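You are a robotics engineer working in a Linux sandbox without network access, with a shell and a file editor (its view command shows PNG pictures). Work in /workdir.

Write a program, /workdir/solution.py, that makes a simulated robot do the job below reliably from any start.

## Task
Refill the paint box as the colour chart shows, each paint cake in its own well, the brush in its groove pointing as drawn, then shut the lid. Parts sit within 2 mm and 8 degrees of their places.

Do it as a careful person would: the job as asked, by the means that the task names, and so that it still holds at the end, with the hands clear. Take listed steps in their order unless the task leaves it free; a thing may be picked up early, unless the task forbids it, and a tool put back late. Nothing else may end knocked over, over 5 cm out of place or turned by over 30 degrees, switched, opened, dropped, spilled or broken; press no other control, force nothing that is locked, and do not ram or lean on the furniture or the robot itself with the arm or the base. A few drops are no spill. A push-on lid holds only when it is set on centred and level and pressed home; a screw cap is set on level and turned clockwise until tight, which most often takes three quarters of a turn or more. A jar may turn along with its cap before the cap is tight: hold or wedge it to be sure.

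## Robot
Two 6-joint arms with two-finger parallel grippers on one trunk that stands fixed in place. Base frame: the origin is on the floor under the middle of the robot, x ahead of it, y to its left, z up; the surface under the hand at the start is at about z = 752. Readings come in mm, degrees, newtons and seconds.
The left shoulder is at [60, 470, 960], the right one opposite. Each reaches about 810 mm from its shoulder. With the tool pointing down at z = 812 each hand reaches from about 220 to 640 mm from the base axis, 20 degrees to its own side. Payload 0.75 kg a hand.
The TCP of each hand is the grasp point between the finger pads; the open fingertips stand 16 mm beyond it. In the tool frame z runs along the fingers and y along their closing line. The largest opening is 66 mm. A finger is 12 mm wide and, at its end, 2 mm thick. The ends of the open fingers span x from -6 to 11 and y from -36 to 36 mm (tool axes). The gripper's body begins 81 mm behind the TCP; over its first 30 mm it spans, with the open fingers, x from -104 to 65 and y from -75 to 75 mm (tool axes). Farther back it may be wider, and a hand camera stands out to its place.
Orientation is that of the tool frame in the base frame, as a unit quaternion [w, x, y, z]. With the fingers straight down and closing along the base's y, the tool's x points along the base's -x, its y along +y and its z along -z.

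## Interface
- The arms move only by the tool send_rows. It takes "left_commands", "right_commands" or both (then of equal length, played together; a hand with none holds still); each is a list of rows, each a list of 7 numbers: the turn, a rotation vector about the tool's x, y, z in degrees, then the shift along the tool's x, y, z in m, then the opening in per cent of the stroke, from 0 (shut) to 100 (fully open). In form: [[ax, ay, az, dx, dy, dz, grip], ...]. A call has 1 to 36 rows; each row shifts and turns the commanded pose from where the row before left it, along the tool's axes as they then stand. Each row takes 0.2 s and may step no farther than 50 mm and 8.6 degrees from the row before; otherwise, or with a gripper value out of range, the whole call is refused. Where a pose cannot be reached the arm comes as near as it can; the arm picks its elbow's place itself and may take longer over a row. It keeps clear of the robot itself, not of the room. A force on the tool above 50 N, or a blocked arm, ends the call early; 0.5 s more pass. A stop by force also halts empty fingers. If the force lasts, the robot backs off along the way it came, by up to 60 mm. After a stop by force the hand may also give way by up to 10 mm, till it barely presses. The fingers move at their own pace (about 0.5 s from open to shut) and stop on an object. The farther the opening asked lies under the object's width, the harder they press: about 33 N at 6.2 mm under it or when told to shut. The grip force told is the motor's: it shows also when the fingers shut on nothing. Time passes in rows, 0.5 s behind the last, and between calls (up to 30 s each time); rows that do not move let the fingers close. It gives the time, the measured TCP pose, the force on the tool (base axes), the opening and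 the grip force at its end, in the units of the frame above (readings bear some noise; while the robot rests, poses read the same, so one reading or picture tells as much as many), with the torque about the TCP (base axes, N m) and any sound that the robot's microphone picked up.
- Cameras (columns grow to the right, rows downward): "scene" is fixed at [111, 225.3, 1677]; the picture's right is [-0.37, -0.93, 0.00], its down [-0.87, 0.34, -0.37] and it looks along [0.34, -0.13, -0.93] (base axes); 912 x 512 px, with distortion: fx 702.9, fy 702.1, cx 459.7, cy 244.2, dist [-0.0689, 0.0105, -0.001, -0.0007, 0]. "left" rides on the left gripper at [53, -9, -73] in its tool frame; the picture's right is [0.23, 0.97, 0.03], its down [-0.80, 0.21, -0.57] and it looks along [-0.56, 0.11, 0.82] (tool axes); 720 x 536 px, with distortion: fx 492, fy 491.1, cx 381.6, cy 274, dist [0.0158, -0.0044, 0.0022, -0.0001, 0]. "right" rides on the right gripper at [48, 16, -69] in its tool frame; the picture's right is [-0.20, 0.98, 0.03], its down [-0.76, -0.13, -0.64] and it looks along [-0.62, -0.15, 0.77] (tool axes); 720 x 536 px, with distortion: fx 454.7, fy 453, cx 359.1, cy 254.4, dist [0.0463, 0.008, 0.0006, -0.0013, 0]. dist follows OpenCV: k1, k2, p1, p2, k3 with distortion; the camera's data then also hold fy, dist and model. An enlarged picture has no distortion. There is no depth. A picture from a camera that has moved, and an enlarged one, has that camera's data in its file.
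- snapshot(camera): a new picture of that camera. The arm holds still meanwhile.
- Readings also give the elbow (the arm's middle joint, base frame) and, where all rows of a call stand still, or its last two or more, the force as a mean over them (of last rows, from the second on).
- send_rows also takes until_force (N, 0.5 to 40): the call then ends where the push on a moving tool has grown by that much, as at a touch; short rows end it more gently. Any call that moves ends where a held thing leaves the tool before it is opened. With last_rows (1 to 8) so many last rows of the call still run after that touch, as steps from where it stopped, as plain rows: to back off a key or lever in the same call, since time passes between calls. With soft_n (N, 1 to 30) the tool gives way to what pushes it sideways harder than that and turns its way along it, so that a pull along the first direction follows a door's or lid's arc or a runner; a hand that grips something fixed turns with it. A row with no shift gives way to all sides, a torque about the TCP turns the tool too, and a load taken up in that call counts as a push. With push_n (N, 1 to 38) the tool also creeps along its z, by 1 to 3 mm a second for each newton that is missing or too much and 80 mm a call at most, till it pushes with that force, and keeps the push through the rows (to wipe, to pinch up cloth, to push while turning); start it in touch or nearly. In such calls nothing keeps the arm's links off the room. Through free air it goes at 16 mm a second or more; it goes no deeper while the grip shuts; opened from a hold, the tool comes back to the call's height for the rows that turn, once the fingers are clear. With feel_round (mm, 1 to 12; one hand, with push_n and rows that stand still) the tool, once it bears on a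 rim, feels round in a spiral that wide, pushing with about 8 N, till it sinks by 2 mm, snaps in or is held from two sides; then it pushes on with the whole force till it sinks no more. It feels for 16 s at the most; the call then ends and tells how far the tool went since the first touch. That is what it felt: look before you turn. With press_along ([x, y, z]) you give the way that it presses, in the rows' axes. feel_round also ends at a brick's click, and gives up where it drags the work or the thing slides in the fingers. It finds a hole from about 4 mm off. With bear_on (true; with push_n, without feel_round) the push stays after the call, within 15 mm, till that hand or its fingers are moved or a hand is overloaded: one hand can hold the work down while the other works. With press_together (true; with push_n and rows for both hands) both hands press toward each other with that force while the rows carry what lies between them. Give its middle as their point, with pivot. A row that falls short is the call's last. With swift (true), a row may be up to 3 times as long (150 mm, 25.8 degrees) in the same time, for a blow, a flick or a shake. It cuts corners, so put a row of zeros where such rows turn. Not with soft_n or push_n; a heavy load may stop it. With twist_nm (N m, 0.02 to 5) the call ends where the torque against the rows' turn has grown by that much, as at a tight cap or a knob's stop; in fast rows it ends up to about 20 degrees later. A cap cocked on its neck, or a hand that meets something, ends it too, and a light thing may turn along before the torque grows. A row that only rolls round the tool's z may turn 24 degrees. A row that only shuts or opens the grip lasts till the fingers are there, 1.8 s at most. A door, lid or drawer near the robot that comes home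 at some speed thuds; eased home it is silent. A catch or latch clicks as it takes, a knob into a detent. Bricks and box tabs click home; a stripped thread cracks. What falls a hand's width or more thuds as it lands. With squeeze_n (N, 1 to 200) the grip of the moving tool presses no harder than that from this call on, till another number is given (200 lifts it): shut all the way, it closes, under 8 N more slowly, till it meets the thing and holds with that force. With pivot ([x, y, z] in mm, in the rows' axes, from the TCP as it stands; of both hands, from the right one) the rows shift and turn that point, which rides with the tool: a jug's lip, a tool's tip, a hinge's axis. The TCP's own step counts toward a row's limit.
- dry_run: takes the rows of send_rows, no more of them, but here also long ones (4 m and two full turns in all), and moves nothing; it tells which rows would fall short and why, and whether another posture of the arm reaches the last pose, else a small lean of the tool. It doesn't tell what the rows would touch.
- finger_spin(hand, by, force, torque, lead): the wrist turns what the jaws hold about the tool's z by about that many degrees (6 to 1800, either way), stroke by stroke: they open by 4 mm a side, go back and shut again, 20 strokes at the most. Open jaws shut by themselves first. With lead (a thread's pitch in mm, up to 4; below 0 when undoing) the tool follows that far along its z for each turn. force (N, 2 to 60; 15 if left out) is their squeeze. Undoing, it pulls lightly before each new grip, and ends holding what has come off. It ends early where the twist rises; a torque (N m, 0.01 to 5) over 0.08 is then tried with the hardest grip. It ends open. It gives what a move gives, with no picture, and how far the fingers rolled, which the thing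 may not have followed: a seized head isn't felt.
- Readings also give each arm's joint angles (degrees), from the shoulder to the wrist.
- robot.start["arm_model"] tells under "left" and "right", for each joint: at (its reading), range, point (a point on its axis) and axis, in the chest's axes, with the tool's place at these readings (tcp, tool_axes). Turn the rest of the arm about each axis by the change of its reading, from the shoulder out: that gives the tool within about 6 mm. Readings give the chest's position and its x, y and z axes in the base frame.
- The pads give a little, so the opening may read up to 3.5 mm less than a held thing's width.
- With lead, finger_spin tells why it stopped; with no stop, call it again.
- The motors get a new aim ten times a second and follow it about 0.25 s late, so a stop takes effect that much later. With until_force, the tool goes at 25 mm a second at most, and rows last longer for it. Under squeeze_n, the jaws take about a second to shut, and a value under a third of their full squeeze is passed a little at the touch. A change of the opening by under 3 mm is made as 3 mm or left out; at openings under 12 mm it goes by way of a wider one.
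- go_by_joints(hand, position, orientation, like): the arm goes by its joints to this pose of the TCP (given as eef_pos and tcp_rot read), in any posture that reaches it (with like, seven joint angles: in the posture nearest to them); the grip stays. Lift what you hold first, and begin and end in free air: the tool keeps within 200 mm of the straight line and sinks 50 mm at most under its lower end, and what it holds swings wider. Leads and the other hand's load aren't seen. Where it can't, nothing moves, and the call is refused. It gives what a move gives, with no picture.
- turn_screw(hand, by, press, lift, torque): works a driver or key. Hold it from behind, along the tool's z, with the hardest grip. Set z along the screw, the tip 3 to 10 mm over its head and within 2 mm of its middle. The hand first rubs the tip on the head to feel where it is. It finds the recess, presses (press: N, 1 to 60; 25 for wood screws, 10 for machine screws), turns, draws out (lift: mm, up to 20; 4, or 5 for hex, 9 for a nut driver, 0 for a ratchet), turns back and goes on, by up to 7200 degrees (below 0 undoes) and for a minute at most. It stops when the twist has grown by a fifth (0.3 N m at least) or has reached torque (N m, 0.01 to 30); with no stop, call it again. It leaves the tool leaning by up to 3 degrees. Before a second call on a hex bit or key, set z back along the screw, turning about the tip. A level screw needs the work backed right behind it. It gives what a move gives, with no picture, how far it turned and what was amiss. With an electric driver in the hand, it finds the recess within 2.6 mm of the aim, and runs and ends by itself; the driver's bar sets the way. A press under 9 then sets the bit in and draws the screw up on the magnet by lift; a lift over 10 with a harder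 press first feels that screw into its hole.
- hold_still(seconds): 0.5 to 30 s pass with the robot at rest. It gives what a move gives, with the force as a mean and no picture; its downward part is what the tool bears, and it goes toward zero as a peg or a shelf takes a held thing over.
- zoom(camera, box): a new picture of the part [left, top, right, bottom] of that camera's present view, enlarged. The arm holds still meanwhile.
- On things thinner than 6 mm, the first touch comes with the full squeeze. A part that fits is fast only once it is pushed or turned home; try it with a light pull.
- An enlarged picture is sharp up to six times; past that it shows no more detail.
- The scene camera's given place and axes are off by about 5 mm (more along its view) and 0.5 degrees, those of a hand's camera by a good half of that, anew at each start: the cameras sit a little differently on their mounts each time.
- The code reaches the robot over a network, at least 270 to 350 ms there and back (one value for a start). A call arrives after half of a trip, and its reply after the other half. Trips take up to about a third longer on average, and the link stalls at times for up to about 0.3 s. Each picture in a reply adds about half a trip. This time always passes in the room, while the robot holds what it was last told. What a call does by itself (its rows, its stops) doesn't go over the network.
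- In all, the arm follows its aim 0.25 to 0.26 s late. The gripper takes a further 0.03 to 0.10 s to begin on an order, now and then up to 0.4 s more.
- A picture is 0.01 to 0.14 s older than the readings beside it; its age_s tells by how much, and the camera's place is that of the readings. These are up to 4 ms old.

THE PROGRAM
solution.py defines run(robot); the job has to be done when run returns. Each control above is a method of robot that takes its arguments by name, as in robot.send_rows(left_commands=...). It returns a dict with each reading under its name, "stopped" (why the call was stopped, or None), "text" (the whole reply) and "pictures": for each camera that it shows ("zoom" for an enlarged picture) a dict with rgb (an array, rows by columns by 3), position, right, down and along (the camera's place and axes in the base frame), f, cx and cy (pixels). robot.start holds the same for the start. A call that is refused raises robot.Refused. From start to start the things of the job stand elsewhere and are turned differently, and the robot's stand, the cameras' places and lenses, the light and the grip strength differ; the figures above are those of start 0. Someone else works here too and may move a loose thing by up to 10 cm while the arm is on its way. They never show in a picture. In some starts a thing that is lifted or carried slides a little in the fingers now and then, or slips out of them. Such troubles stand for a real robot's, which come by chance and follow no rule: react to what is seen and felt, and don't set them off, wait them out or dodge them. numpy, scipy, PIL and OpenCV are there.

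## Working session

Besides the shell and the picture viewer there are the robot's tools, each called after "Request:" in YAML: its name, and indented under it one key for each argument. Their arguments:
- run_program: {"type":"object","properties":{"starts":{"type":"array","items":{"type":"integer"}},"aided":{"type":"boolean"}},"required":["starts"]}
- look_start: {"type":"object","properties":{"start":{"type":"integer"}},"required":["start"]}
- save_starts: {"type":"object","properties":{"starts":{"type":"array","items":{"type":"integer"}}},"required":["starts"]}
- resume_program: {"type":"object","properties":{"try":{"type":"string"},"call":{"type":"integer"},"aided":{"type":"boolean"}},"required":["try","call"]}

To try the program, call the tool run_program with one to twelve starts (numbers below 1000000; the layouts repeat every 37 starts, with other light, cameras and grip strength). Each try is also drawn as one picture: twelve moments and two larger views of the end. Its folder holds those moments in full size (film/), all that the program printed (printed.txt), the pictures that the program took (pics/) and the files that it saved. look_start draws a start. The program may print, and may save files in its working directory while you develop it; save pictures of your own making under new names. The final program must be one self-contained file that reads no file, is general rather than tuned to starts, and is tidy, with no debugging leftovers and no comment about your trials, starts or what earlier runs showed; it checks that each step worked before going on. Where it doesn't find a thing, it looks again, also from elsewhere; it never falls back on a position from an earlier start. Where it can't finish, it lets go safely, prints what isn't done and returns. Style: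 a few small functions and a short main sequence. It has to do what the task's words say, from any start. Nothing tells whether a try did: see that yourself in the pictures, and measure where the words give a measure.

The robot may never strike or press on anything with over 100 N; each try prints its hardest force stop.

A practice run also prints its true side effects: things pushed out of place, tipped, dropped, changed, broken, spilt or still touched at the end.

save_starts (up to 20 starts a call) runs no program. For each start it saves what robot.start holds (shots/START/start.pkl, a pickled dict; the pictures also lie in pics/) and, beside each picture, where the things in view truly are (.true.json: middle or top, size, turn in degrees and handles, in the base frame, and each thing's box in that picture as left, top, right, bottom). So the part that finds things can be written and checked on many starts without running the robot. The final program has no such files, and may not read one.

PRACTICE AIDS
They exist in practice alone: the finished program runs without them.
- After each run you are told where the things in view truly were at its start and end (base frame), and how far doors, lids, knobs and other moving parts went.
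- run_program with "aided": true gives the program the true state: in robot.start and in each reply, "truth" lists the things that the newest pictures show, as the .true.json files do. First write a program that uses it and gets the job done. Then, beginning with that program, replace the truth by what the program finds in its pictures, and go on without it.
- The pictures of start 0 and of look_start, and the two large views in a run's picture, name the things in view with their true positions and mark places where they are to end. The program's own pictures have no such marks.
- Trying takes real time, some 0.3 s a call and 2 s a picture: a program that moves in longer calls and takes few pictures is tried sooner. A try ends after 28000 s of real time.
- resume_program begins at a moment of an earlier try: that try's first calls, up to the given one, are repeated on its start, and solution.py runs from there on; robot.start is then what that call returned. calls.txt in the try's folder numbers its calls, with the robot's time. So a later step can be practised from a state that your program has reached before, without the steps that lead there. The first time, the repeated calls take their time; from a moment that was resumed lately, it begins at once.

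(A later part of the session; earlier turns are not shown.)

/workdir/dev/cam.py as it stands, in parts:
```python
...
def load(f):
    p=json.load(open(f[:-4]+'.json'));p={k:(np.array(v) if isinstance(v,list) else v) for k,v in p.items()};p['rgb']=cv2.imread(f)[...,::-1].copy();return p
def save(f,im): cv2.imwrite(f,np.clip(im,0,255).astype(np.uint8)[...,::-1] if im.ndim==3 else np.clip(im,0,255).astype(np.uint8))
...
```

View /workdir/v512.png

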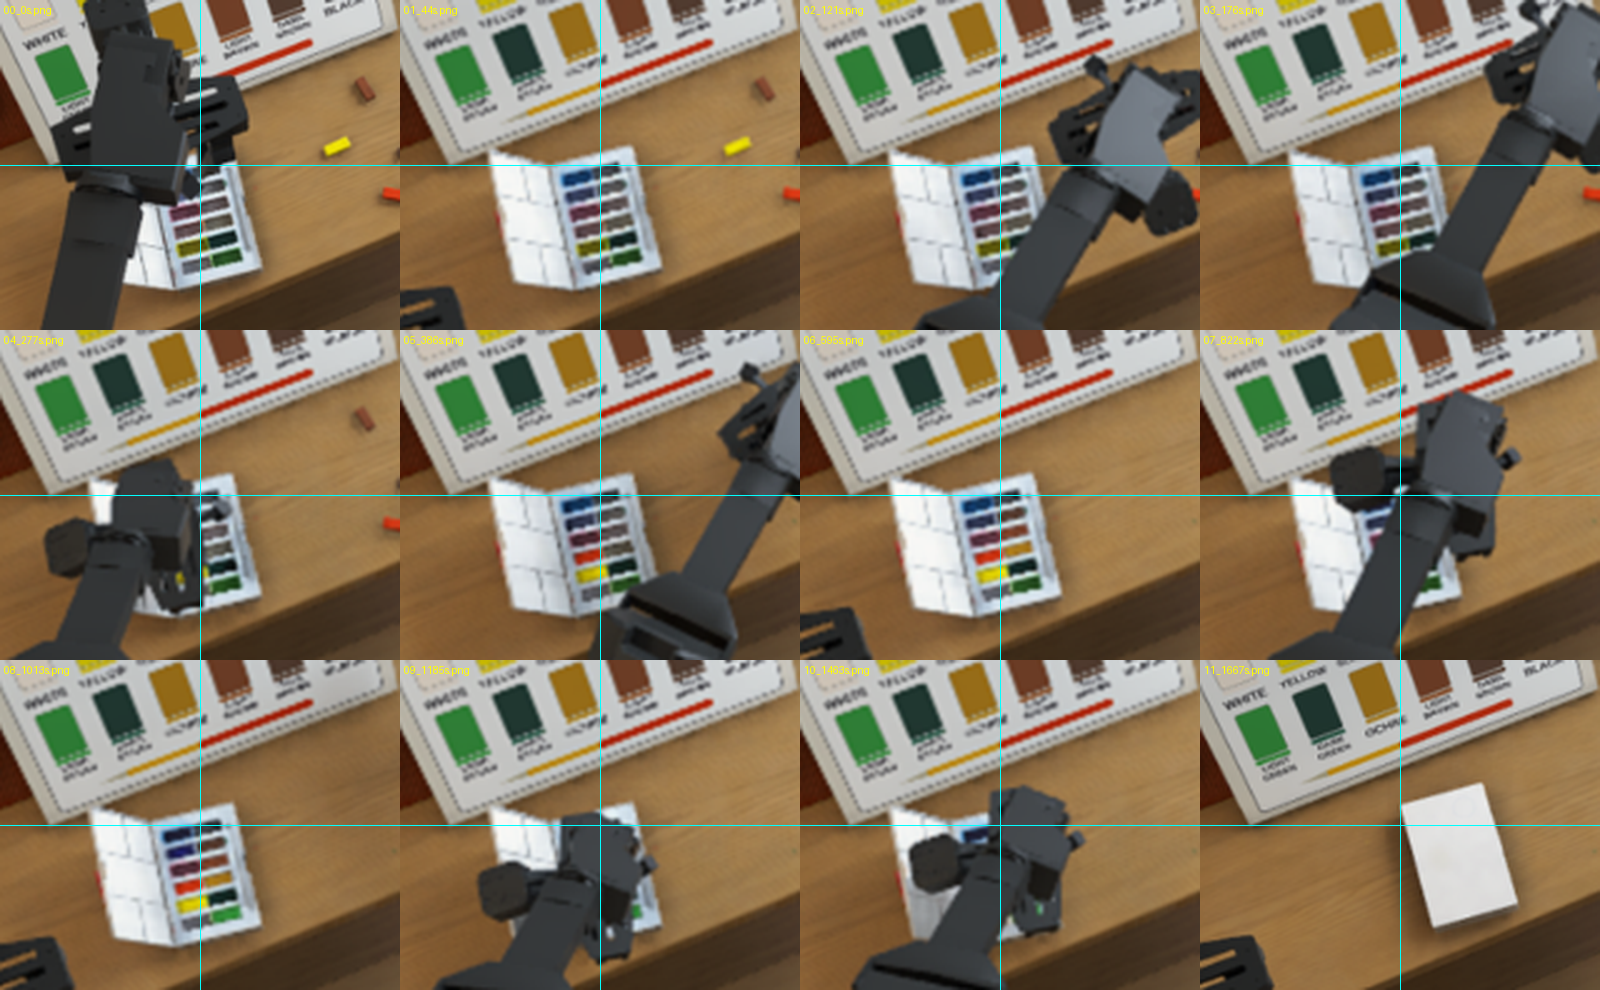

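```bash
cd /workdir && python -c "
from PIL import Image, ImageDraw
import glob,json
fs=sorted(glob.glob('runs/078_start512/pics/*.png'))
print([f.split('/')[-1] for f in fs[-24:]])
fs=fs[-16:]
out=Image.new('RGB',(4*450,4*335))
for i,f in enumerate(fs):
    im=Image.open(f).convert('RGB').resize((450,335))
    j=json.load(open(f[:-4]+'.json'))
    d=ImageDraw.Draw(im); d.text((4,4),f.split('/')[-1]+' '+str(j.get('position')),fill=(255,255,0))
    out.paste(im,((i%4)*450,(i//4)*335))
out.save('v512b.png')
"; grep -n "^def \|^class \|^    def " solution.py | sed -n 1,220p
```

```text
['782_left.png', '784_left.png', '786_left.png', '793_left.png', '795_left.png', '809_left.png', '817_left.png', '819_left.png', '821_left.png', '824_left.png', '829_left.png', '840_left.png', '842_left.png', '845_left.png', '850_left.png', '853_left.png', '855_left.png', '860_left.png', '862_left.png', '867_left.png', '870_left.png', '873_left.png', '879_left.png', '886_left.png']
29:def shift(x=0.0, y=0.0, z=0.0):
35:def turn(vector):
41:def motion(vector):
46:def rotation_of(pose):
50:def error_of(pose):
55:def heading(pose):
59:def levelled(pose):
63:def apply(pose, points):
67:def unit(vectors):
71:def grid(*axes):
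75:def rectangle(x, y, width, height, z=0.0):
81:def edges_of(segments, spacing, trim):
91:class Block:
94:    def __init__(self, pose, low, high):
98:    def distances(self, points):
103:def clearance(blocks, points):
107:def robust_fit(misses, x, spread, widths):
129:class Trouble(Exception):
133:def finger_sections(opening, side):
137:def fingertips(opening):
141:class Arm:
144:    def __init__(self, robot, side):
160:    def forward(self, q):
166:    def slopes(self, q):
170:    def reach(self, pose):
173:    def solve(self, pose):
182:    def read(self, reply):
191:    def pose(self):
194:    def lead(self, q, way):
200:    def call(self, control, **arguments):
211:    def anchor(self):
220:    def send(self, steps, **options):
226:    def within_reach(self, pose):
231:    def between(self, a, b, part):
238:    def leg(self, a, b, speed):
247:    def drive(self, path, **options):
268:    def move(self, *poses, speed=1.0):
272:    def lower(self, goal, frame=np.eye(4), play=np.inf):
285:    def push(self, force=2.5, slide=np.zeros(3)):
292:    def push_harder(self, force, increase):
297:    def press(self):
305:    def grip(self, opening, **options):
313:    def hold(self, pose, block):
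317:    def release(self, opening):
321:    def lift(self, height):
324:    def fingertips(self):
327:    def look(self):
333:def camera_pose(data):
338:def smooth(image, sigma):
344:class Picture:
347:    def __init__(self, arm, data):
360:    def tool(self):
364:    def pose(self):
367:    def pixels(self, points):
371:    def hide(self, points, margin=5):
377:    def hide_fingers(self):
384:    def hues(self):
391:    def image(self, blur):
396:    def at(self, pixels, blur=0.7):
401:    def colours(self, pose, points, blur=1.5):
404:    def flat(self, plane, size, step):
413:    def find_edges(self, view, edges, reach, signed):
432:    def slide(self, pose, edges, moves, gap=0.5):
443:    def fit(self, pose, edges, reaches, freedom=(10, 10, 10, 50, 50, 50), signed=True, tolerance=0.7):
490:def contrast(image, sigma):
495:def pattern(places, size, colours, extent, step, angle=0.0):
509:def best_match(image, template, step):
515:def search_chart(picture):
529:def search_box(scene, picture, around, size, angles):
542:def box_colours(scene, picture, box, points):
548:def box_mismatch(scene, picture, box):
555:def oddness(scene, picture, plane, size, step):
573:def patch(middle, size, angle, half):
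580:def cake_scores(odd, angle):
589:def brush_scores(odd, angle):
599:def spot(scene, pictures, plane, size, scorer, angles, count, radius=np.inf):
616:def tone(colour):
622:class Cake:
632:    def __init__(self, scene, well):
639:    def edges(self, eye):
652:class Brush:
663:    def __init__(self, scene, direction):
669:    def edges(self, eye):
678:def body(part, pose):
682:def outline(part, picture, pose):
686:def colour_of(part, picture, pose):
690:def patchiness(part, picture, pose):
696:def mismatch(part, colour):
700:def differences(part, picture, pose, points):
706:def stands_out(part, picture, pose):
711:def runs_on(part, picture, pose):
717:def fit_part(part, picture, pose, span, depth=1.0):
725:def fit_lying(part, picture, pose, span, depth=1.0):
737:def search_part(scene, part, picture, near):
744:def tray_likeness(scene, part, picture):
756:def spot_on_tray(scene, part, likeness):
767:def calibrate_mount(arm, pictures):
782:def read_chart(scene, sightings):
802:class Scene:
805:    def __init__(self, robot):
813:    def clicks(self):
816:    def loose(self):
819:    def from_edge(self, points):
823:    def chart_block(self):
826:    def shell_block(self):
829:    def lid_frame(self, angle):
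833:    def lid_blocks(self):
836:    def calibrate(self, sightings):
871:def hand_points(opening):
877:def tall_things(scene, with_lid=True):
886:def strain(arm, pose):
894:def travel(scene, arm, goal):
913:def hover(scene, arm, goal):
925:def park(scene, arm):
930:def viewpoint(scene, arm, target, distance, earlier, yaws=range(0, 360, 30), slant=33):
950:def standing(tilt):
955:def awkwardness(arm, tool, opening, tall, low):
965:def ways_to_hold(scene, part, pose, leans=(0,), skews=(0,), kinds=None):
995:def takes_and_puts(scene, part):
1000:def least_cost(ways):
1004:def cheapest(takes, puts):
1008:def free_spots(scene, part):
1024:def plan_carry(scene, part):
1039:def drawn_aside(tool):
1044:def plan_rest(scene, part, kind, topple=False):
1056:def astride_lid(scene, frame):
1069:def plan_sweep(scene):
1083:def plan_press(scene, point, slide=np.zeros(3), lid_stays=False):
1093:def plan_nudge(scene, part):
1111:def strayed(scene):
1116:def plan_room(scene, cost_in):
1141:def find_chart(scene, arm):
1159:def chart_sightings(scene, pictures, search):
1169:def scan(scene, arm, spots):
1183:def views(scene, arm, target, distances, slant=33):
1194:def study_chart(scene):
1204:def survey(scene):
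1231:def nearest_arm(scene, point):
1235:def follow_box(scene, picture):
1249:def find_box(scene, arm):
1254:def find_lid(scene, arm):
1267:def close_up(scene, place, pictures):
1284:def likely_places(scene, parts, pictures):
1298:def looks_right(parts, picture, pose):
1306:def confirmed(scene, parts, arm, pose):
1315:def new_finds(scene, parts, pictures, wary):
1331:def find_parts(scene, parts, pictures, wary=False):
1353:def search(scene, parts):
1368:def search_tray(scene, part):
1388:def track(scene, part, picture, span, depth):
1398:def feel_table(scene, part, arm, grasp):
1412:def on_its_side(part, arm):
1417:def take(scene, part, way, regrips):
1451:def in_hand(part, picture, held):
1462:def sight_box(scene, arm):
1470:def sight_seat(scene, part, arm, seat, trust=0.3):
1479:def over_tray(scene, arm):
1483:def insert(scene, part, arm, seat):
1507:def touch_again(arm, pose, opening):
1513:def feel_flush(scene, part, arm, pose, held):
1526:def free_fingers(scene, arm, pose):
1538:def seen_in_groove(scene, brush, picture):
1546:def leave_seated(scene, part, arm):
1560:def put_down(scene, part, way):
1575:def make_room(scene, cost_in):
1593:def nudge(scene, part, arm, pose, slide):
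1607:def rise(scene, arm):
1612:def let_go(scene, arm):
1621:def recover(scene, part, way):
1636:def carry(scene, part):
1658:def pinch_on_tray(scene, part, way):
1672:def retrieve(scene, part, place):
1684:def regain(scene, parts):
1696:def fill(scene, parts):
1709:def lower_lid(scene):
1729:def shut_lid(scene):
1750:def withdraw(scene):
1760:def refill(scene, parts):
1771:def run(robot):
```

View /workdir/v512b.png

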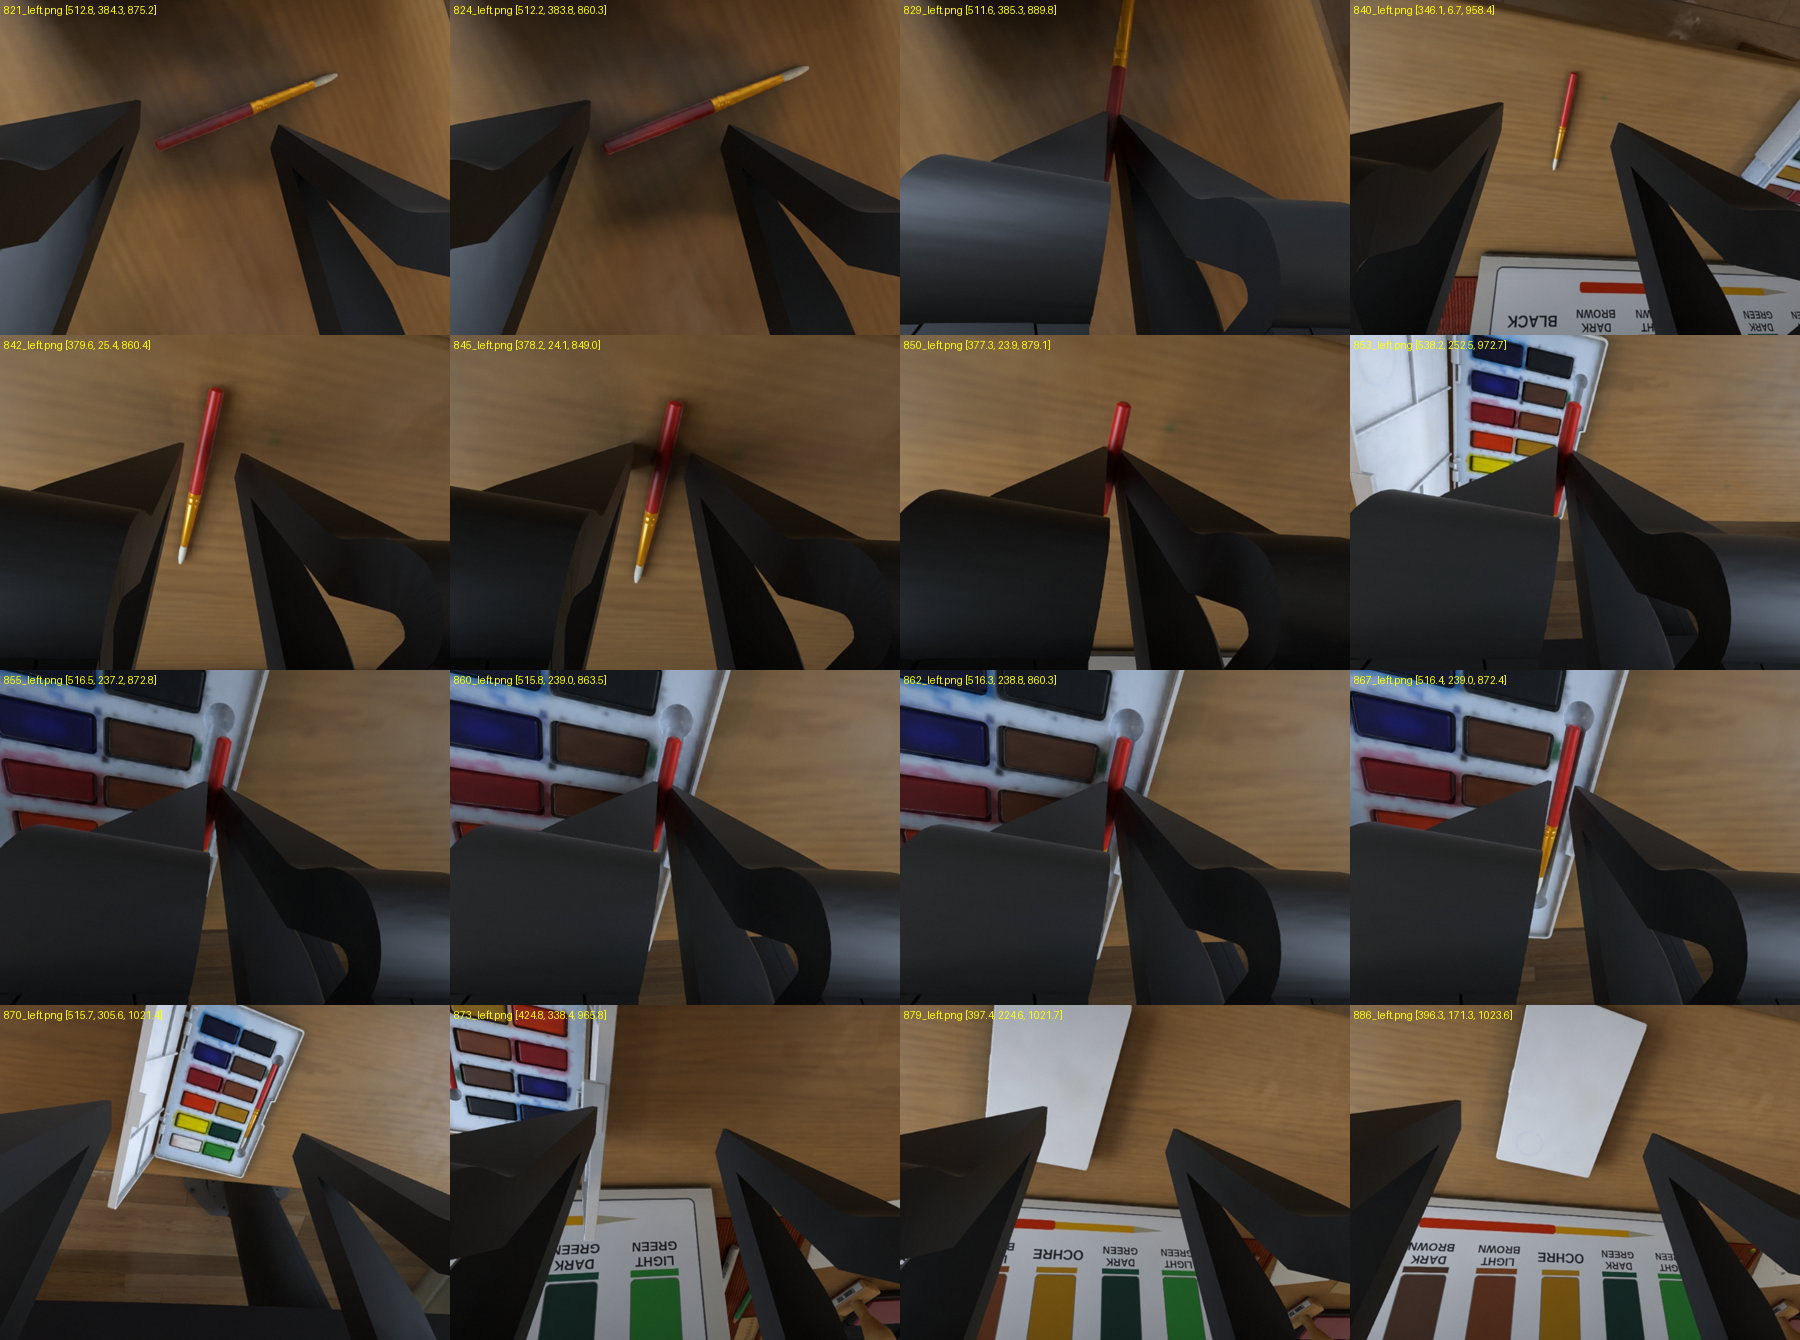

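```bash
cd /workdir && sed -n 1,28p solution.py; sed -n 126,332p solution.py; sed -n 800,870p solution.py; sed -n 1054,1140p solution.py; sed -n 1231,1266p solution.py; sed -n 1705,1785p solution.py
```

```text
"""Refill a watercolour box as its colour chart shows, lay the brush in its groove and shut the lid.

Both arms and their hand cameras are first calibrated on the chart and the box. Each part is then found by its
shape and colour, picked up, lined up over its place by sight, lowered by touch and felt to lie flush.
"""

import collections
import contextlib
import copy
import functools
import itertools
import warnings

import cv2
import numpy as np
from numpy import radians as rad
from numpy.linalg import inv, norm
from scipy.ndimage import gaussian_filter1d
from scipy.optimize import linear_sum_assignment
from scipy.spatial.transform import Rotation

warnings.filterwarnings("ignore", category=RuntimeWarning)  # NaN stands for what a picture does not show

# ---------------------------------------------------------------- geometry

X, Y, Z = np.eye(3)


FINGER = [(16, (-2.1, 7.74), (-0.08, 1.96)), (-20, (-15.0, 15.0), (3.5, 17.7)), (-50, (-25.5, 25), (6, 29))]


class Trouble(Exception):
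    """A step did not work out."""


def finger_sections(opening, side):
    return [(grid(xs, ys, [z]) + Y * opening / 2) * [1, side, 1] for z, xs, ys in FINGER]


def fingertips(opening):
    return np.vstack([finger_sections(opening, side)[0] for side in (1, -1)])


class Arm:
    """One arm. Its poses are true ones: the readings corrected by the calibrated joint offsets."""

    def __init__(self, robot, side):
        self.robot, self.side = robot, side
        self.sign = 1 if side == "left" else -1
        self.shoulder = np.array([60.0, 470.0 * self.sign, 959.95])
        self.offset = np.zeros(6)
        self.trim = np.zeros((2, 6))
        self.opening = OPEN
        self.aim = None
        self.floor, self.drift = 0.0, np.zeros(2)
        self.clicks = 0
        self.white = np.full(3, 170.0)
        self.held, self.load = None, np.zeros((0, 3))
        self.read(robot.start)
        self.given_mount = inv(self.forward(self.joints)) @ camera_pose(robot.start["pictures"][side])
        self.mount = self.given_mount

    def forward(self, q):
        swing = turn(Z * q[0])
        elbow = self.shoulder + (swing @ turn(Y * (q[1] + ELBOW_BEND)))[:3, 2] * UPPER_ARM
        wrist = shift(*elbow) @ swing @ turn(Y * (q[1] + q[2])) @ shift(z=FOREARM)
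        return wrist @ turn(Z * q[3]) @ turn(Y * q[4]) @ turn(Z * q[5]) @ shift(z=HAND)

    def slopes(self, q):
        """How the tool's position changes with each joint."""
        return np.array([(self.forward(q + step) - self.forward(q))[:3, 3] / 1e-4 for step in np.eye(6) * 1e-4]).T

    def reach(self, pose):
        return apply(pose, -Z * HAND) - self.shoulder

    def solve(self, pose):
        w = self.reach(pose)
        bend = np.arccos(np.clip((w @ w - UPPER_ARM**2 - FOREARM**2) / (2 * UPPER_ARM * FOREARM), -1, 1))
        lift = np.arctan2(norm(w[:2]), w[2]) - np.arctan2(FOREARM * np.sin(bend), UPPER_ARM + FOREARM * np.cos(bend))
        swing = np.arctan2(w[1], w[0])
        r = (turn(Z * swing) @ turn(Y * (lift + bend))).T @ pose
        return np.array([swing, lift - ELBOW_BEND, bend + ELBOW_BEND, np.arctan2(r[1, 2], r[0, 2]),
                         np.arccos(np.clip(r[2, 2], -1, 1)), np.arctan2(r[2, 1], -r[2, 0])])

    def read(self, reply):
        self.reply = reply
        mirror = np.array([-self.sign, 1, 1, -self.sign, 1, -self.sign])
        q = rad(np.delete(reply[self.side + "_joint angles"], 2)) * mirror
        # The tool's position is read more finely than the angles.
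        self.joints = q + np.linalg.pinv(self.slopes(q)) @ (reply[self.side + "_eef_pos"] - self.forward(q)[:3, 3])
        self.width = float(reply[self.side + "_grip_width"])

    @property
    def pose(self):
        return self.forward(self.joints + self.offset)

    def lead(self, q, way):
        """How far the aim must lead joints that move this way (-1, 0 or 1 each), against sag and friction."""
        elbow_load = np.sin(q[1] + q[2])
        load = np.array([1, np.sin(q[1] + ELBOW_BEND) + elbow_load, elbow_load, 1, 1, 1])
        return (FRICTION * way - SAG) * load + self.trim[0] + self.trim[1] * way

    def call(self, control, **arguments):
        try:
            self.read(control(**arguments))
            self.clicks += "click" in str(self.reply.get("heard"))
            hindrance = self.reply["stopped"]
        except self.robot.Refused as refusal:
            hindrance = refusal
        if hindrance:
            self.aim = None
            raise Trouble(f"the {self.side} arm was stopped: {hindrance}")

    def anchor(self):
        """Give the arm an absolute aim, from which rows can be counted; where that is refused, it is the best guess."""
        aim = self.forward(self.joints + self.lead(self.joints, np.zeros(6, int)))
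        quaternion = np.roll(Rotation.from_matrix(aim[:3, :3]).as_quat(), 1)
        with contextlib.suppress(Trouble):
            self.call(self.robot.go_by_joints, hand=self.side, position=aim[:3, 3].tolist(), orientation=quaternion.tolist(),
                      like=[float(angle) for angle in self.reply[self.side + "_joint angles"]])
        self.aim = aim

    def send(self, steps, **options):
        rows = [np.r_[np.degrees(rotation_of(step)), step[:3, 3] / 1000, np.clip(self.opening / OPEN * 100, 0, 100)].tolist()
                for step in steps]
        for first in range(0, len(rows), 36):
            self.call(self.robot.send_rows, **{self.side + "_commands": rows[first:first + 36]}, **options)

    def within_reach(self, pose):
        """The pose, drawn level towards the shoulder if the arm is too short for it."""
        reach = self.reach(pose)
        return shift(*-max(0, norm(reach[:2]) - np.sqrt(STRETCH**2 - reach[2] ** 2)) * unit(reach[:2])) @ pose

    def between(self, a, b, part):
        """Joints on the straight way between two poses; the wrist rolls evenly and within its range."""
        roll = self.solve(a)[5] * (1 - part) + self.solve(b)[5] * part
        pose = a * (1 - part) + b * part
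        pose[:3, 2] = unit(pose[:3, 2])
        return np.r_[self.solve(self.within_reach(pose))[:5], roll]

    def leg(self, a, b, speed):
        """Joints for each row from pose a to pose b, slowing down at the end."""
        parts = np.linspace(0, 1, 9)
        poses = [self.forward(self.between(a, b, part)) for part in parts]
        steps = [inv(p) @ q for p, q in zip(poses, poses[1:])]
        rows = np.cumsum([0] + [max(norm(s[:3, 3]) / 38, norm(rotation_of(s)) / rad(6.3)) / speed for s in steps])
        to_go = np.r_[0, 0.04, 0.15, 0.4, np.arange(1, rows[-1])]
        return [self.between(a, b, np.interp(rows[-1] - d, rows, parts)) for d in to_go[::-1] if d <= rows[-1]]

    def drive(self, path, **options):
        """Follow true joint angles, aiming ahead of them by the sag and the friction."""
        if self.aim is None:
            self.anchor()
        path = np.array(path) - self.offset
        last, way, steps = self.joints, np.zeros(6, int), []
        for q in path:
            moved = abs(q - last) > rad(0.04)
            way, last = np.where(moved, np.sign(q - last), way).astype(int), np.where(moved, q, last)
            aim = self.forward(q + self.lead(q, way))
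            step = error_of(inv(self.aim) @ aim)
            for rows in range(int(max(norm(step[:3]) / 48, norm(step[3:]) / 8.3)) + 1, 0, -1):
                step = error_of(inv(self.aim) @ aim) / rows
                steps.append(shift(*step[:3]) @ turn(rad(step[3:])))
                self.aim = self.aim @ steps[-1]
        self.send(steps, **options)
        if abs(path[-1] - self.joints).max() > rad(0.9):
            self.aim = None
        else:
            self.trim += 0.06 * np.array([abs(way), way]) * np.clip(path[-1] - self.joints, -rad(0.3), rad(0.3))

    def move(self, *poses, speed=1.0):
        stops = [self.pose, *poses]
        self.drive([q for a, b in zip(stops, stops[1:]) for q in self.leg(a, b, speed)])

    def lower(self, goal, frame=np.eye(4), play=np.inf):
        """Come down on a pose, and again while a frame that rides with the tool is off by more than the play.

        Coming from above and slightly outside takes up the joints' friction, so that a press from there goes straight down.
        """
        beyond, above = np.zeros(3), shift(*0.7 * unit(self.reach(goal)[:2]), 8) @ goal
        for attempt in range(10):
            self.move(shift(*beyond) @ above, shift(*beyond) @ goal, speed=0.4)
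            miss = error_of(inv(goal @ frame) @ self.pose @ frame)
            if (abs(miss[:3]) < play).all() or (self.pose - goal)[2, 3] > 4:
                return
            beyond += (goal - self.pose)[:3, 3] / (attempt + 6)

    def push(self, force=2.5, slide=np.zeros(3)):
        """Creep straight down for a moment, up to this force above the joints' friction, while sliding along."""
        rows = 6 + int((norm(slide) + force) / 3)
        steps, down = [shift(*slide @ self.pose[:3, :3] / rows)] * rows, -self.forward(self.joints)[2, :3]
        self.send(steps, push_n=force, press_along=down.tolist())
        self.aim = None

    def push_harder(self, force, increase):
        """Raise the force of a push, drawing the aim back by as much as the soft arm would give sideways."""
        slopes = self.slopes(self.joints)
        self.push(force, -increase * slopes @ (slopes[2] / STIFFNESS) * [1, 1, 0])

    def press(self):
        """Go straight down until the hand bears lightly on something."""
        for _ in range(6):
            height = self.pose[2, 3]
            self.push()
            if self.reply[self.side + "_ft_force"][2] > 5 or height - self.pose[2, 3] < 1:
                return

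    def grip(self, opening, **options):
        """Move the fingers while the hand stays put. A part that turns between them may interrupt the call."""
        for _ in range(3):
            self.drive([self.joints + self.offset])
            self.opening = opening
            with contextlib.suppress(Trouble):
                return self.send([np.eye(4)] * 2, **options)

    def hold(self, pose, block):
        """Note that something is held at a pose in the tool's frame, and what room it takes."""
        self.held, self.load = pose, block.corners

    def release(self, opening):
        self.held, self.load = None, np.zeros((0, 3))
        self.grip(opening)

    def lift(self, height):
        self.move(shift(z=height) @ self.pose, speed=0.5)

    def fingertips(self):
        return apply(self.pose, fingertips(self.width))

    def look(self):
        return Picture(self, self.robot.snapshot(camera=self.side)["pictures"][self.side])


# ---------------------------------------------------------------- pictures



class Scene:
    """What is known about the table and the things on it."""

    def __init__(self, robot):
        self.arms = [Arm(robot, "left"), Arm(robot, "right")]
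        self.chart = self.box = self.home = self.table = None
        self.scale, self.lid = 1.0, rad(122)
        self.busy = self.palette = None
        self.parts = []
        self.well_colours = STAINS.copy()

    def clicks(self):
        return sum(arm.clicks for arm in self.arms)

    def loose(self):
        return [part for part in self.parts if part.pose is not None and not part.done]

    def from_edge(self, points):
        """How far points lie in from the table's near edge."""
        return apply(inv(levelled(self.chart)), points)[..., 1] - TABLE_EDGE

    def chart_block(self):
        return Block(self.chart, (-213, -158, -150), (213, 154, 3))

    def shell_block(self):
        return Block(self.box, *np.array(SHELL) * self.scale)

    def lid_frame(self, angle):
        """y runs from the hinge to the lid's free edge, z out of its inner face."""
        return self.box @ shift(*HINGE * self.scale) @ turn(X * (np.pi - angle))

    def lid_blocks(self):
        return [Block(self.lid_frame(self.lid), *np.array(limits) * self.scale) for limits in LID]

    def calibrate(self, sightings):
        """Fit the joint offsets, the poses of chart and box and the box's scale to all sightings of them."""
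        corners = {"chart": grid((-150, 150), (-60, 60), [0]), "box": grid((-60, 60), (-40, 40), [0])}
        chart, box = levelled(self.chart), np.eye(4) if self.box is None else levelled(self.box)
        spread = np.r_[rad([1.5, 1.5, 1.5, 3, 3, 3] * 2), [0.3, 60, 60, 60] * 2, rad(0.2), 0.05]

        def misses(x):
            """Adopt these values, and tell how far the sightings then lie from the things."""
            self.arms[0].offset, self.arms[1].offset = x[:6], x[6:12]
            self.chart = chart @ motion(np.r_[0, 0, x[12:16]]) @ turn(X * (CHART_LEAN + x[20]))
            poses, sizes = {"chart": self.chart, "box": box @ motion(np.r_[0, 0, x[16:20]])}, {"chart": 1, "box": 1 + x[21]}
            self.box, self.scale = None if self.box is None else poses["box"], sizes["box"]
            return np.concatenate([(apply(picture.pose, apply(view, corners[kind]) * sizes[kind])
                                    - apply(poses[kind], corners[kind] * sizes[kind])).ravel() * matched
                                   for kind, picture, view, matched in sightings])

        start = np.r_[self.arms[0].offset, self.arms[1].offset, np.zeros(10)]
        misses(robust_fit(misses, start, spread, (5, 3, 2, 1, 0.5, 0.5, 0.4, 0.4)))


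# ---------------------------------------------------------------- planning

DOWN = turn(Y * np.pi)
TILTS, LEANS = rad([-40, -32, -22, -11, 0, 11, 22, 32]), (0, -7, 7, -14, 14)
# Shutting the lid: its angle, how far the fingers reach down from its edge, and which one bears on it (-1 behind, 1 in front).
# A finger that bears always draws out towards the edge; rubbing the other way, it would drag the light box along.
SWEEP = [(122, 20, 0), (122, 20, -0.5), (120, 20, -1), (109, 16, -1), (98, 12, -1), (86, 9, -1), (86, 9, -0.6), (86, 32, -0.6),
         (82, 32, -1), (66, 29, -1), (53, 19, 1), (34, 10, 1), (15, 0, 1)]
SWEEP_OPENING = 44.0
BODY = np.r_[grid((-20, 0, 20), range(-75, 76, 10), (-74, -90)), grid((40, 52, 65), range(-32, 33, 16), (-68, -80, -94)),
             grid(range(-115, -20, 12), (-25, 0, 25), (-84, -107, -130)),
             [(36 * np.cos(a), 36 * np.sin(a), z) for a, z in grid(rad(range(0, 360, 45)), range(-240, -100, 30))]]


@functools.cache


def astride_lid(scene, frame):
    """Frames parallel to this one along which fingertips astride the lid's edge lead it down."""
    section, frames = np.r_[grid([0], np.arange(90.4, 0, -1), (-6, 1)), [(0, 91, 5)]] * scene.scale, []
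    for angle, depth, side in np.vstack([np.linspace(a, b, 5)[1:] for a, b in itertools.pairwise(SWEEP)]):
        lid = inv(frame) @ scene.lid_frame(rad(angle))
        points = apply(lid, section)
        level = apply(lid, grid([0], [90.4 * scene.scale - depth], (-6, 4)))[:, 2].min()
        front, back = np.percentile(points[points[:, 2] > level - 1, 1], (0, 100))
        spare = SWEEP_OPENING - 4 - (back - front)
        frames.append(frame @ shift(0, (front + back + side * spare) / 2, level))
    return frames


def plan_sweep(scene):
    """(cost, arm, poses) for leading the lid down."""
    best, others = (np.inf, None, None), tall_things(scene, with_lid=False)
    for along, lean in itertools.product((0, -25, 25), (0, 15, 30, -15)):
        frames = astride_lid(scene, scene.box @ shift(along) @ turn(X * rad(lean)))
        for arm, flip, tilt in itertools.product(scene.arms, (0, np.pi), TILTS):
            poses = [frame @ turn(Z * flip) @ standing(tilt) for frame in frames]
            cost = (along / 20) ** 2 + ((lean - 5) / 25) ** 2 + (tilt / rad(30)) ** 2
            if cost < best[0]:
                cost += max(awkwardness(arm, pose, SWEEP_OPENING, others, []) for pose in poses[3::4])
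                best = (cost, arm, poses) if cost < best[0] else best
    return best


def plan_press(scene, point, slide=np.zeros(3), lid_stays=False):
    """(cost, arm, pose) for standing the shut fingertips on a point and sliding it along."""
    options, before, after = [], tall_things(scene), tall_things(scene, with_lid=lid_stays)
    for arm, yaw, tilt in itertools.product(scene.arms, rad(range(0, 360, 15)), TILTS):
        pose = shift(*point) @ turn(Z * yaw) @ standing(tilt)
        cost = max(awkwardness(arm, pose, 0, before, []), awkwardness(arm, shift(*slide) @ pose, 0, after, []))
        options.append((cost + (tilt / rad(20)) ** 2, arm, pose))
    return min(options, key=lambda option: option[0])


def plan_nudge(scene, part):
    """(arm, pose, slide) for pushing a part over free table to where it is much easier to take; None if no push helps."""
    limit, best = least_cost(ways_to_hold(scene, part, part.pose, LEANS, part.skews)) - 8, None
    blocks = [scene.shell_block(), scene.chart_block()] + [body(other, other.pose) for other in scene.loose() if other is not part]
    rim = apply(part.pose, edges_of(rectangle(0, 0, *part.size[:2]), 4, 0)[:, :3])
    for length, angle in grid((20, 40, 60), rad(part.nudges)):
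        way = (part.pose @ turn(Z * angle))[:3, 0]
        start = part.pose[:3, 3] - way * (np.ptp(rim @ way) / 2 + 7) - Z * (part.size[2] / 2 - 2.2)
        on_table = scene.from_edge(rim + length * way).min() > 30
        if on_table and clearance(blocks, start) > 6 and clearance(blocks, rim + np.linspace(6 * way, length * way, 12)[:, None]) > 2:
            cost = length / 10 + least_cost(ways_to_hold(scene, part, shift(*length * way) @ part.pose, skews=part.skews))
            if cost < limit:
                effort, arm, pose = plan_press(scene, start, (length + 4) * way, lid_stays=True)
                if cost + effort < limit:
                    limit, best = cost + effort, (arm, pose, (length + 4) * way)
    return best


def strayed(scene):
    """A cost for the box having been pushed from where it stood."""
    return (max(0, norm(scene.box[:2, 3] - scene.home) - 25) / 5) ** 2


def plan_room(scene, cost_in):
    """The slide of the box over free table that lowers a cost most; None if none helps."""
    best, moved = (cost_in(scene) + strayed(scene) - 2, None), copy.copy(scene)
    for length, angle in grid((20, 40, 60, 90, 120), rad(range(0, 360, 45))):
        slide = length * turn(Z * angle)[:3, 0]
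        moved.box = shift(*slide) @ scene.box
        depths = apply(inv(levelled(scene.chart)), moved.shell_block().corners)[:, 1]
        lid = np.linspace(*moved.lid_blocks()[0].corners[[2, 6]], 9)
        on_the_way = np.linspace(0, slide, int(length / 20), endpoint=False)[:, None]
        free = all(moved.shell_block().distances(body(part, part.pose).corners + on_the_way).min() > 8 for part in scene.loose())
        free &= TABLE_EDGE < depths.min() and depths.max() < -80 and clearance([scene.chart_block(), PLATFORM], lid) > 10
        if free and (cost := length / 40 + strayed(moved)) < best[0]:
            best = min(best, (cost + cost_in(moved), slide), key=lambda option: option[0])
    return best[1]


# ---------------------------------------------------------------- looking round

# Safe places to look for the chart from: x, y, z, then how far the hand is turned and tipped forward (degrees).
LOOKOUTS = {"left": [(260, 400, 1020, -25, 15), (280, 200, 1040, -25, 12), (260, 90, 1030, 15, 14),
                     (250, 520, 1000, -45, 22), (250, 280, 1080, 5, 5), (260, 0, 1020, -10, 18)],
            "right": [(290, -220, 1000, 35, 22), (290, 30, 1030, 40, 16), (250, -60, 1050, 15, 12),
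                      (330, 0, 1040, 65, 22), (250, -350, 1000, 45, 25), (250, 50, 1020, 0, 18)]}


def nearest_arm(scene, point):
    return min(scene.arms, key=lambda arm: norm(arm.shoulder - point) - 120 * (arm is scene.busy))


def follow_box(scene, picture):
    """Bring the box's pose up to date; returns whether the picture shows it."""
    box, matched, missed = picture.fit(scene.box, WELL_EDGES * scene.scale, (4, 2, 1, 0.6), (1, 1, 5, 20, 20, 20))
    unlike, *a_well_off = [box_mismatch(scene, picture, box @ shift(x * scene.scale)) for x in (0, -20, 20)]
    if matched < 0.1 or missed > 0.7 * matched or (unlike > 0.2 and missed > 0.3 * matched) or min(a_well_off) + 0.04 < unlike < 1:
        unlike, box, matched, missed = search_box(scene, picture, levelled(scene.box), (400, 360), range(-40, 41, 8))
        if matched < 0.25 or missed > 0.7 * matched or unlike > 0.2:
            return False
    if norm((box - scene.box)[:2, 3]) > 45:
        scene.home = box[:2, 3]
    scene.box = box
    return True


def find_box(scene, arm):
    if not any(follow_box(scene, picture) for picture in views(scene, arm, scene.box[:3, 3], (260, 340, 340, 400), 40)):
        raise Trouble("the paint box was not found")


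def find_lid(scene, arm):
    """Bring the box's pose up to date by the outline of its lowered lid; returns whether that shows."""
    for picture in views(scene, arm, scene.box[:3, 3], (260, 320), 25):
        lid, edges = scene.lid_frame(0), LID_EDGES * scene.scale
        found = picture.slide(lid, edges[::2], grid([0], [0], rad(range(-12, 13, 4)), *[range(-60, 61, 4)] * 2, [0]), gap=3)
        found, matched, missed = picture.fit(found, edges, (5, 3, 2), (3, 1, 5, 10, 10, 2), signed=False, tolerance=2.5)
        if matched > 0.4 and missed < 0.4 * matched and not follow_box(scene, picture):
            scene.box = levelled(found @ inv(lid) @ scene.box)
            scene.box[2, 3] = scene.table + TRAY_HEIGHT * scene.scale
            return True
    return False


            tries[part] += 1
            carry(scene, part)


def lower_lid(scene):
    """Lead the lid down between the open fingers, and look whether it is down."""
    for _ in range(4):
        make_room(scene, lambda moved: plan_sweep(moved)[0])
        box, (cost, arm, poses) = scene.box, plan_sweep(scene)
        if cost == np.inf or scene.from_edge(box[:3, 3]) < 30:
            continue
        arm.opening = SWEEP_OPENING
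        travel(scene, arm, shift(z=45) @ poses[0])
        follow_box(scene, arm.look())
        if norm((scene.box - box)[:2, 3]) < 8:
            arm.lower(poses[0])
            arm.drive([arm.solve(pose) for pose in poses])
            arm.lift(60)
            if find_lid(scene, arm):
                scene.lid = 0.0
                return
    raise Trouble("the lid could not be lowered")


def shut_lid(scene):
    """Lower the lid, then press on it behind its catch, harder step by step, until it has clicked."""
    before = scene.clicks()
    lower_lid(scene)
    for distance in (75, 79, 82):
        _, arm, pose = plan_press(scene, apply(scene.lid_frame(0), np.array([0, distance, -5.7]) * scene.scale))
        arm.opening = 0
        travel(scene, arm, shift(z=30) @ pose)
        arm.lower(shift(z=7) @ pose, play=np.array([2.5, 2.5, 4]))
        with contextlib.suppress(Trouble):
            arm.press()
            for force in range(8, 39, 6):
                if scene.clicks() == before:
                    arm.push_harder(force, 6)
        arm.lift(40)
        arm.opening = OPEN
        if find_lid(scene, arm) and scene.clicks() > before:
            return
    raise Trouble("the lid did not click shut")


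def withdraw(scene):
    """Leave the hands empty and clear of the table."""
    for _ in range(3):
        with contextlib.suppress(Trouble):
            if scene.busy is not None:
                if scene.busy.held is not None:
                    let_go(scene, scene.busy)
                park(scene, scene.busy)


def refill(scene, parts):
    """Fill in rounds: each takes up what the one before has left."""
    for _ in range(3):
        try:
            fill(scene, parts)
        except Trouble as trouble:
            print(f"Trying again: {trouble}")
            withdraw(scene)
            find_box(scene, nearest_arm(scene, scene.box[:3, 3]))


def run(robot):
    scene = Scene(robot)
    try:
        survey(scene)
        cakes, brush = scene.parts[:-1], scene.parts[-1:]
        find_parts(scene, brush, scene.pictures)
        find_parts(scene, cakes, scene.pictures)
        refill(scene, cakes)
        refill(scene, brush)
        if not all(part.done for part in scene.parts):
            raise Trouble("the lid stays open without " + ", ".join(part.name for part in scene.parts if not part.done))
        shut_lid(scene)
    except (Trouble, robot.Refused) as trouble:
        print(f"Not done: {trouble}")
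    withdraw(scene)
```

```bash
cd /workdir && ls dev; cat dev/verify.py | head -150; cat dev/ed.py; cat dev/build.py
```

```text
__pycache__
boxfit.py
build.py
c1.txt
c2.txt
cam.py
cands.py
costs.py
crop.py
dbg.py
drops.py
drv_behind.py
drv_brush.py
drv_drag.py
drv_drops.py
drv_full.py
drv_full021.py
drv_groove.py
drv_lid.py
drv_lodged.py
drv_rescue.py
drv_second.py
drv_side.py
drv_side2.py
drv_stuck.py
drv_topple.py
drv_wedge.py
ed.py
events.py
h.py
kin.py
off.py
plot.py
rec.py
resc.sh
run.py
solution_043.py
solution_046.py
solution_052.py
solution_057.py
solution_058.py
solution_063.py
solution_070.py
solution_076.py
src_021
src_025
src_027
src_032
src_036
src_037
src_041
src_043
src_046
src_052
src_057
src_063
src_070
src_076
summ.py
tail.py
vbrush.py
verify.py
vis.py
vis2.py
vrel.py
from off import *
for m in(look,see,base): m.note=lambda *a:None
ims=[]
for d in sorted(sum([glob.glob(f'/workdir/runs/{r}*') for r in sys.argv[1:]],[])):
    run=os.path.basename(d)
    if os.path.exists(d+'/surveyed.pkl'): sc=pickle.load(open(d+'/surveyed.pkl','rb'))
    else:
        F,sc=surveyed(run);sc.pictures=[]
        for a in sc.arms: a.robot=a.reply=None
        pickle.dump(sc,open(d+'/surveyed.pkl','wb'))
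    sc.well_colours=np.array([.9*p.colour for p in sc.parts[:12]]);best=None;b0=sc.box
    for f in shots(run)[::-1][:7]:
        p=pic(sc,f);u,b,m,mi=search_box(sc,p,levelled(b0),(420,380),range(-40,41,8))
        if m>.3 and u<.2 and (best is None or m>best[0]+.15): best=(m,p,b,f)
    if best is None: print(run,'no picture');continue
    m,p,sc.box,f=best;follow_box(sc,p);B=sc.parts[-1];p.hidden[:]=0;p.image.cache_clear()
    q,mm,_=fit_part(B,p,sc.box@shift(z=-B.size[2]/2-1.5)@B.seat,6,.7);e=error_of(inv(sc.box@shift(*B.seat[:3,3]))@q@inv(turn(rotation_of(B.seat))))
    C=np.array([error_of(inv(sc.box@c.seat)@fit_part(c,p,sc.box@shift(z=-c.size[2]-.7)@c.seat,1.6,.3)[0]) for c in sc.parts[:12]])
    print(run,num(f),'box match %.2f'%m,'brush dx %.1f dy %.1f yaw %.1f'%tuple(e[[0,1,5]]),'cakes max dx %.1f dy %.1f yaw %.1f'%tuple(abs(C[:,[0,1,5]]).max(0)))
    im=bgr(p.flat(sc.box@shift(y=-4),np.array([150.1,102.1])*sc.scale,.36*sc.scale)[::-1]);cv2.putText(im,run[9:],(3,15),0,.6,(0,0,255),2);ims.append(im)
ims+=[0*ims[0]]*(-len(ims)%4);cv2.imwrite('/workdir/v.png',np.vstack([np.hstack(ims[i:i+4]) for i in range(0,len(ims),4)]))
def sub(f,a,b,n=1):
    f='/workdir/src/'+f+'.py';s=open(f).read();assert s.count(a)==1 or (n==0 and a in s),(f,a,s.count(a));open(f,'w').write(s.replace(a,b))
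def between(f,a,b,new):
    f='/workdir/src/'+f+'.py';s=open(f).read();i=s.index(a);j=s.index(b,i) if b else len(s);open(f,'w').write(s[:i]+new+s[j:])
import re,sys
HEAD='''"""Refill a watercolour box as its colour chart shows, lay the brush in its groove and shut the lid.

Both arms and their hand cameras are first calibrated on the chart and the box. Each part is then found by its
shape and colour, picked up, lined up over its place by sight, lowered by touch and felt to lie flush.
"""

'''
parts=[]
for f in ['base','see','plan','look','job']:
    L=[l for l in open(f'/workdir/src/{f}.py').read().split('\n') if not re.match(r'\s*(note|show)\(|from (base|see|plan|look|dbg) import',l)]
    parts.append('\n'.join(L).strip('\n'))
s=HEAD+'\n\n\n'.join(parts)+'\n'
assert not re.search(r'\b(note|show)\(',s)
compile(s,'solution.py','exec')
open(sys.argv[1] if sys.argv[1:] else '/workdir/solution.py','w').write(s)
```

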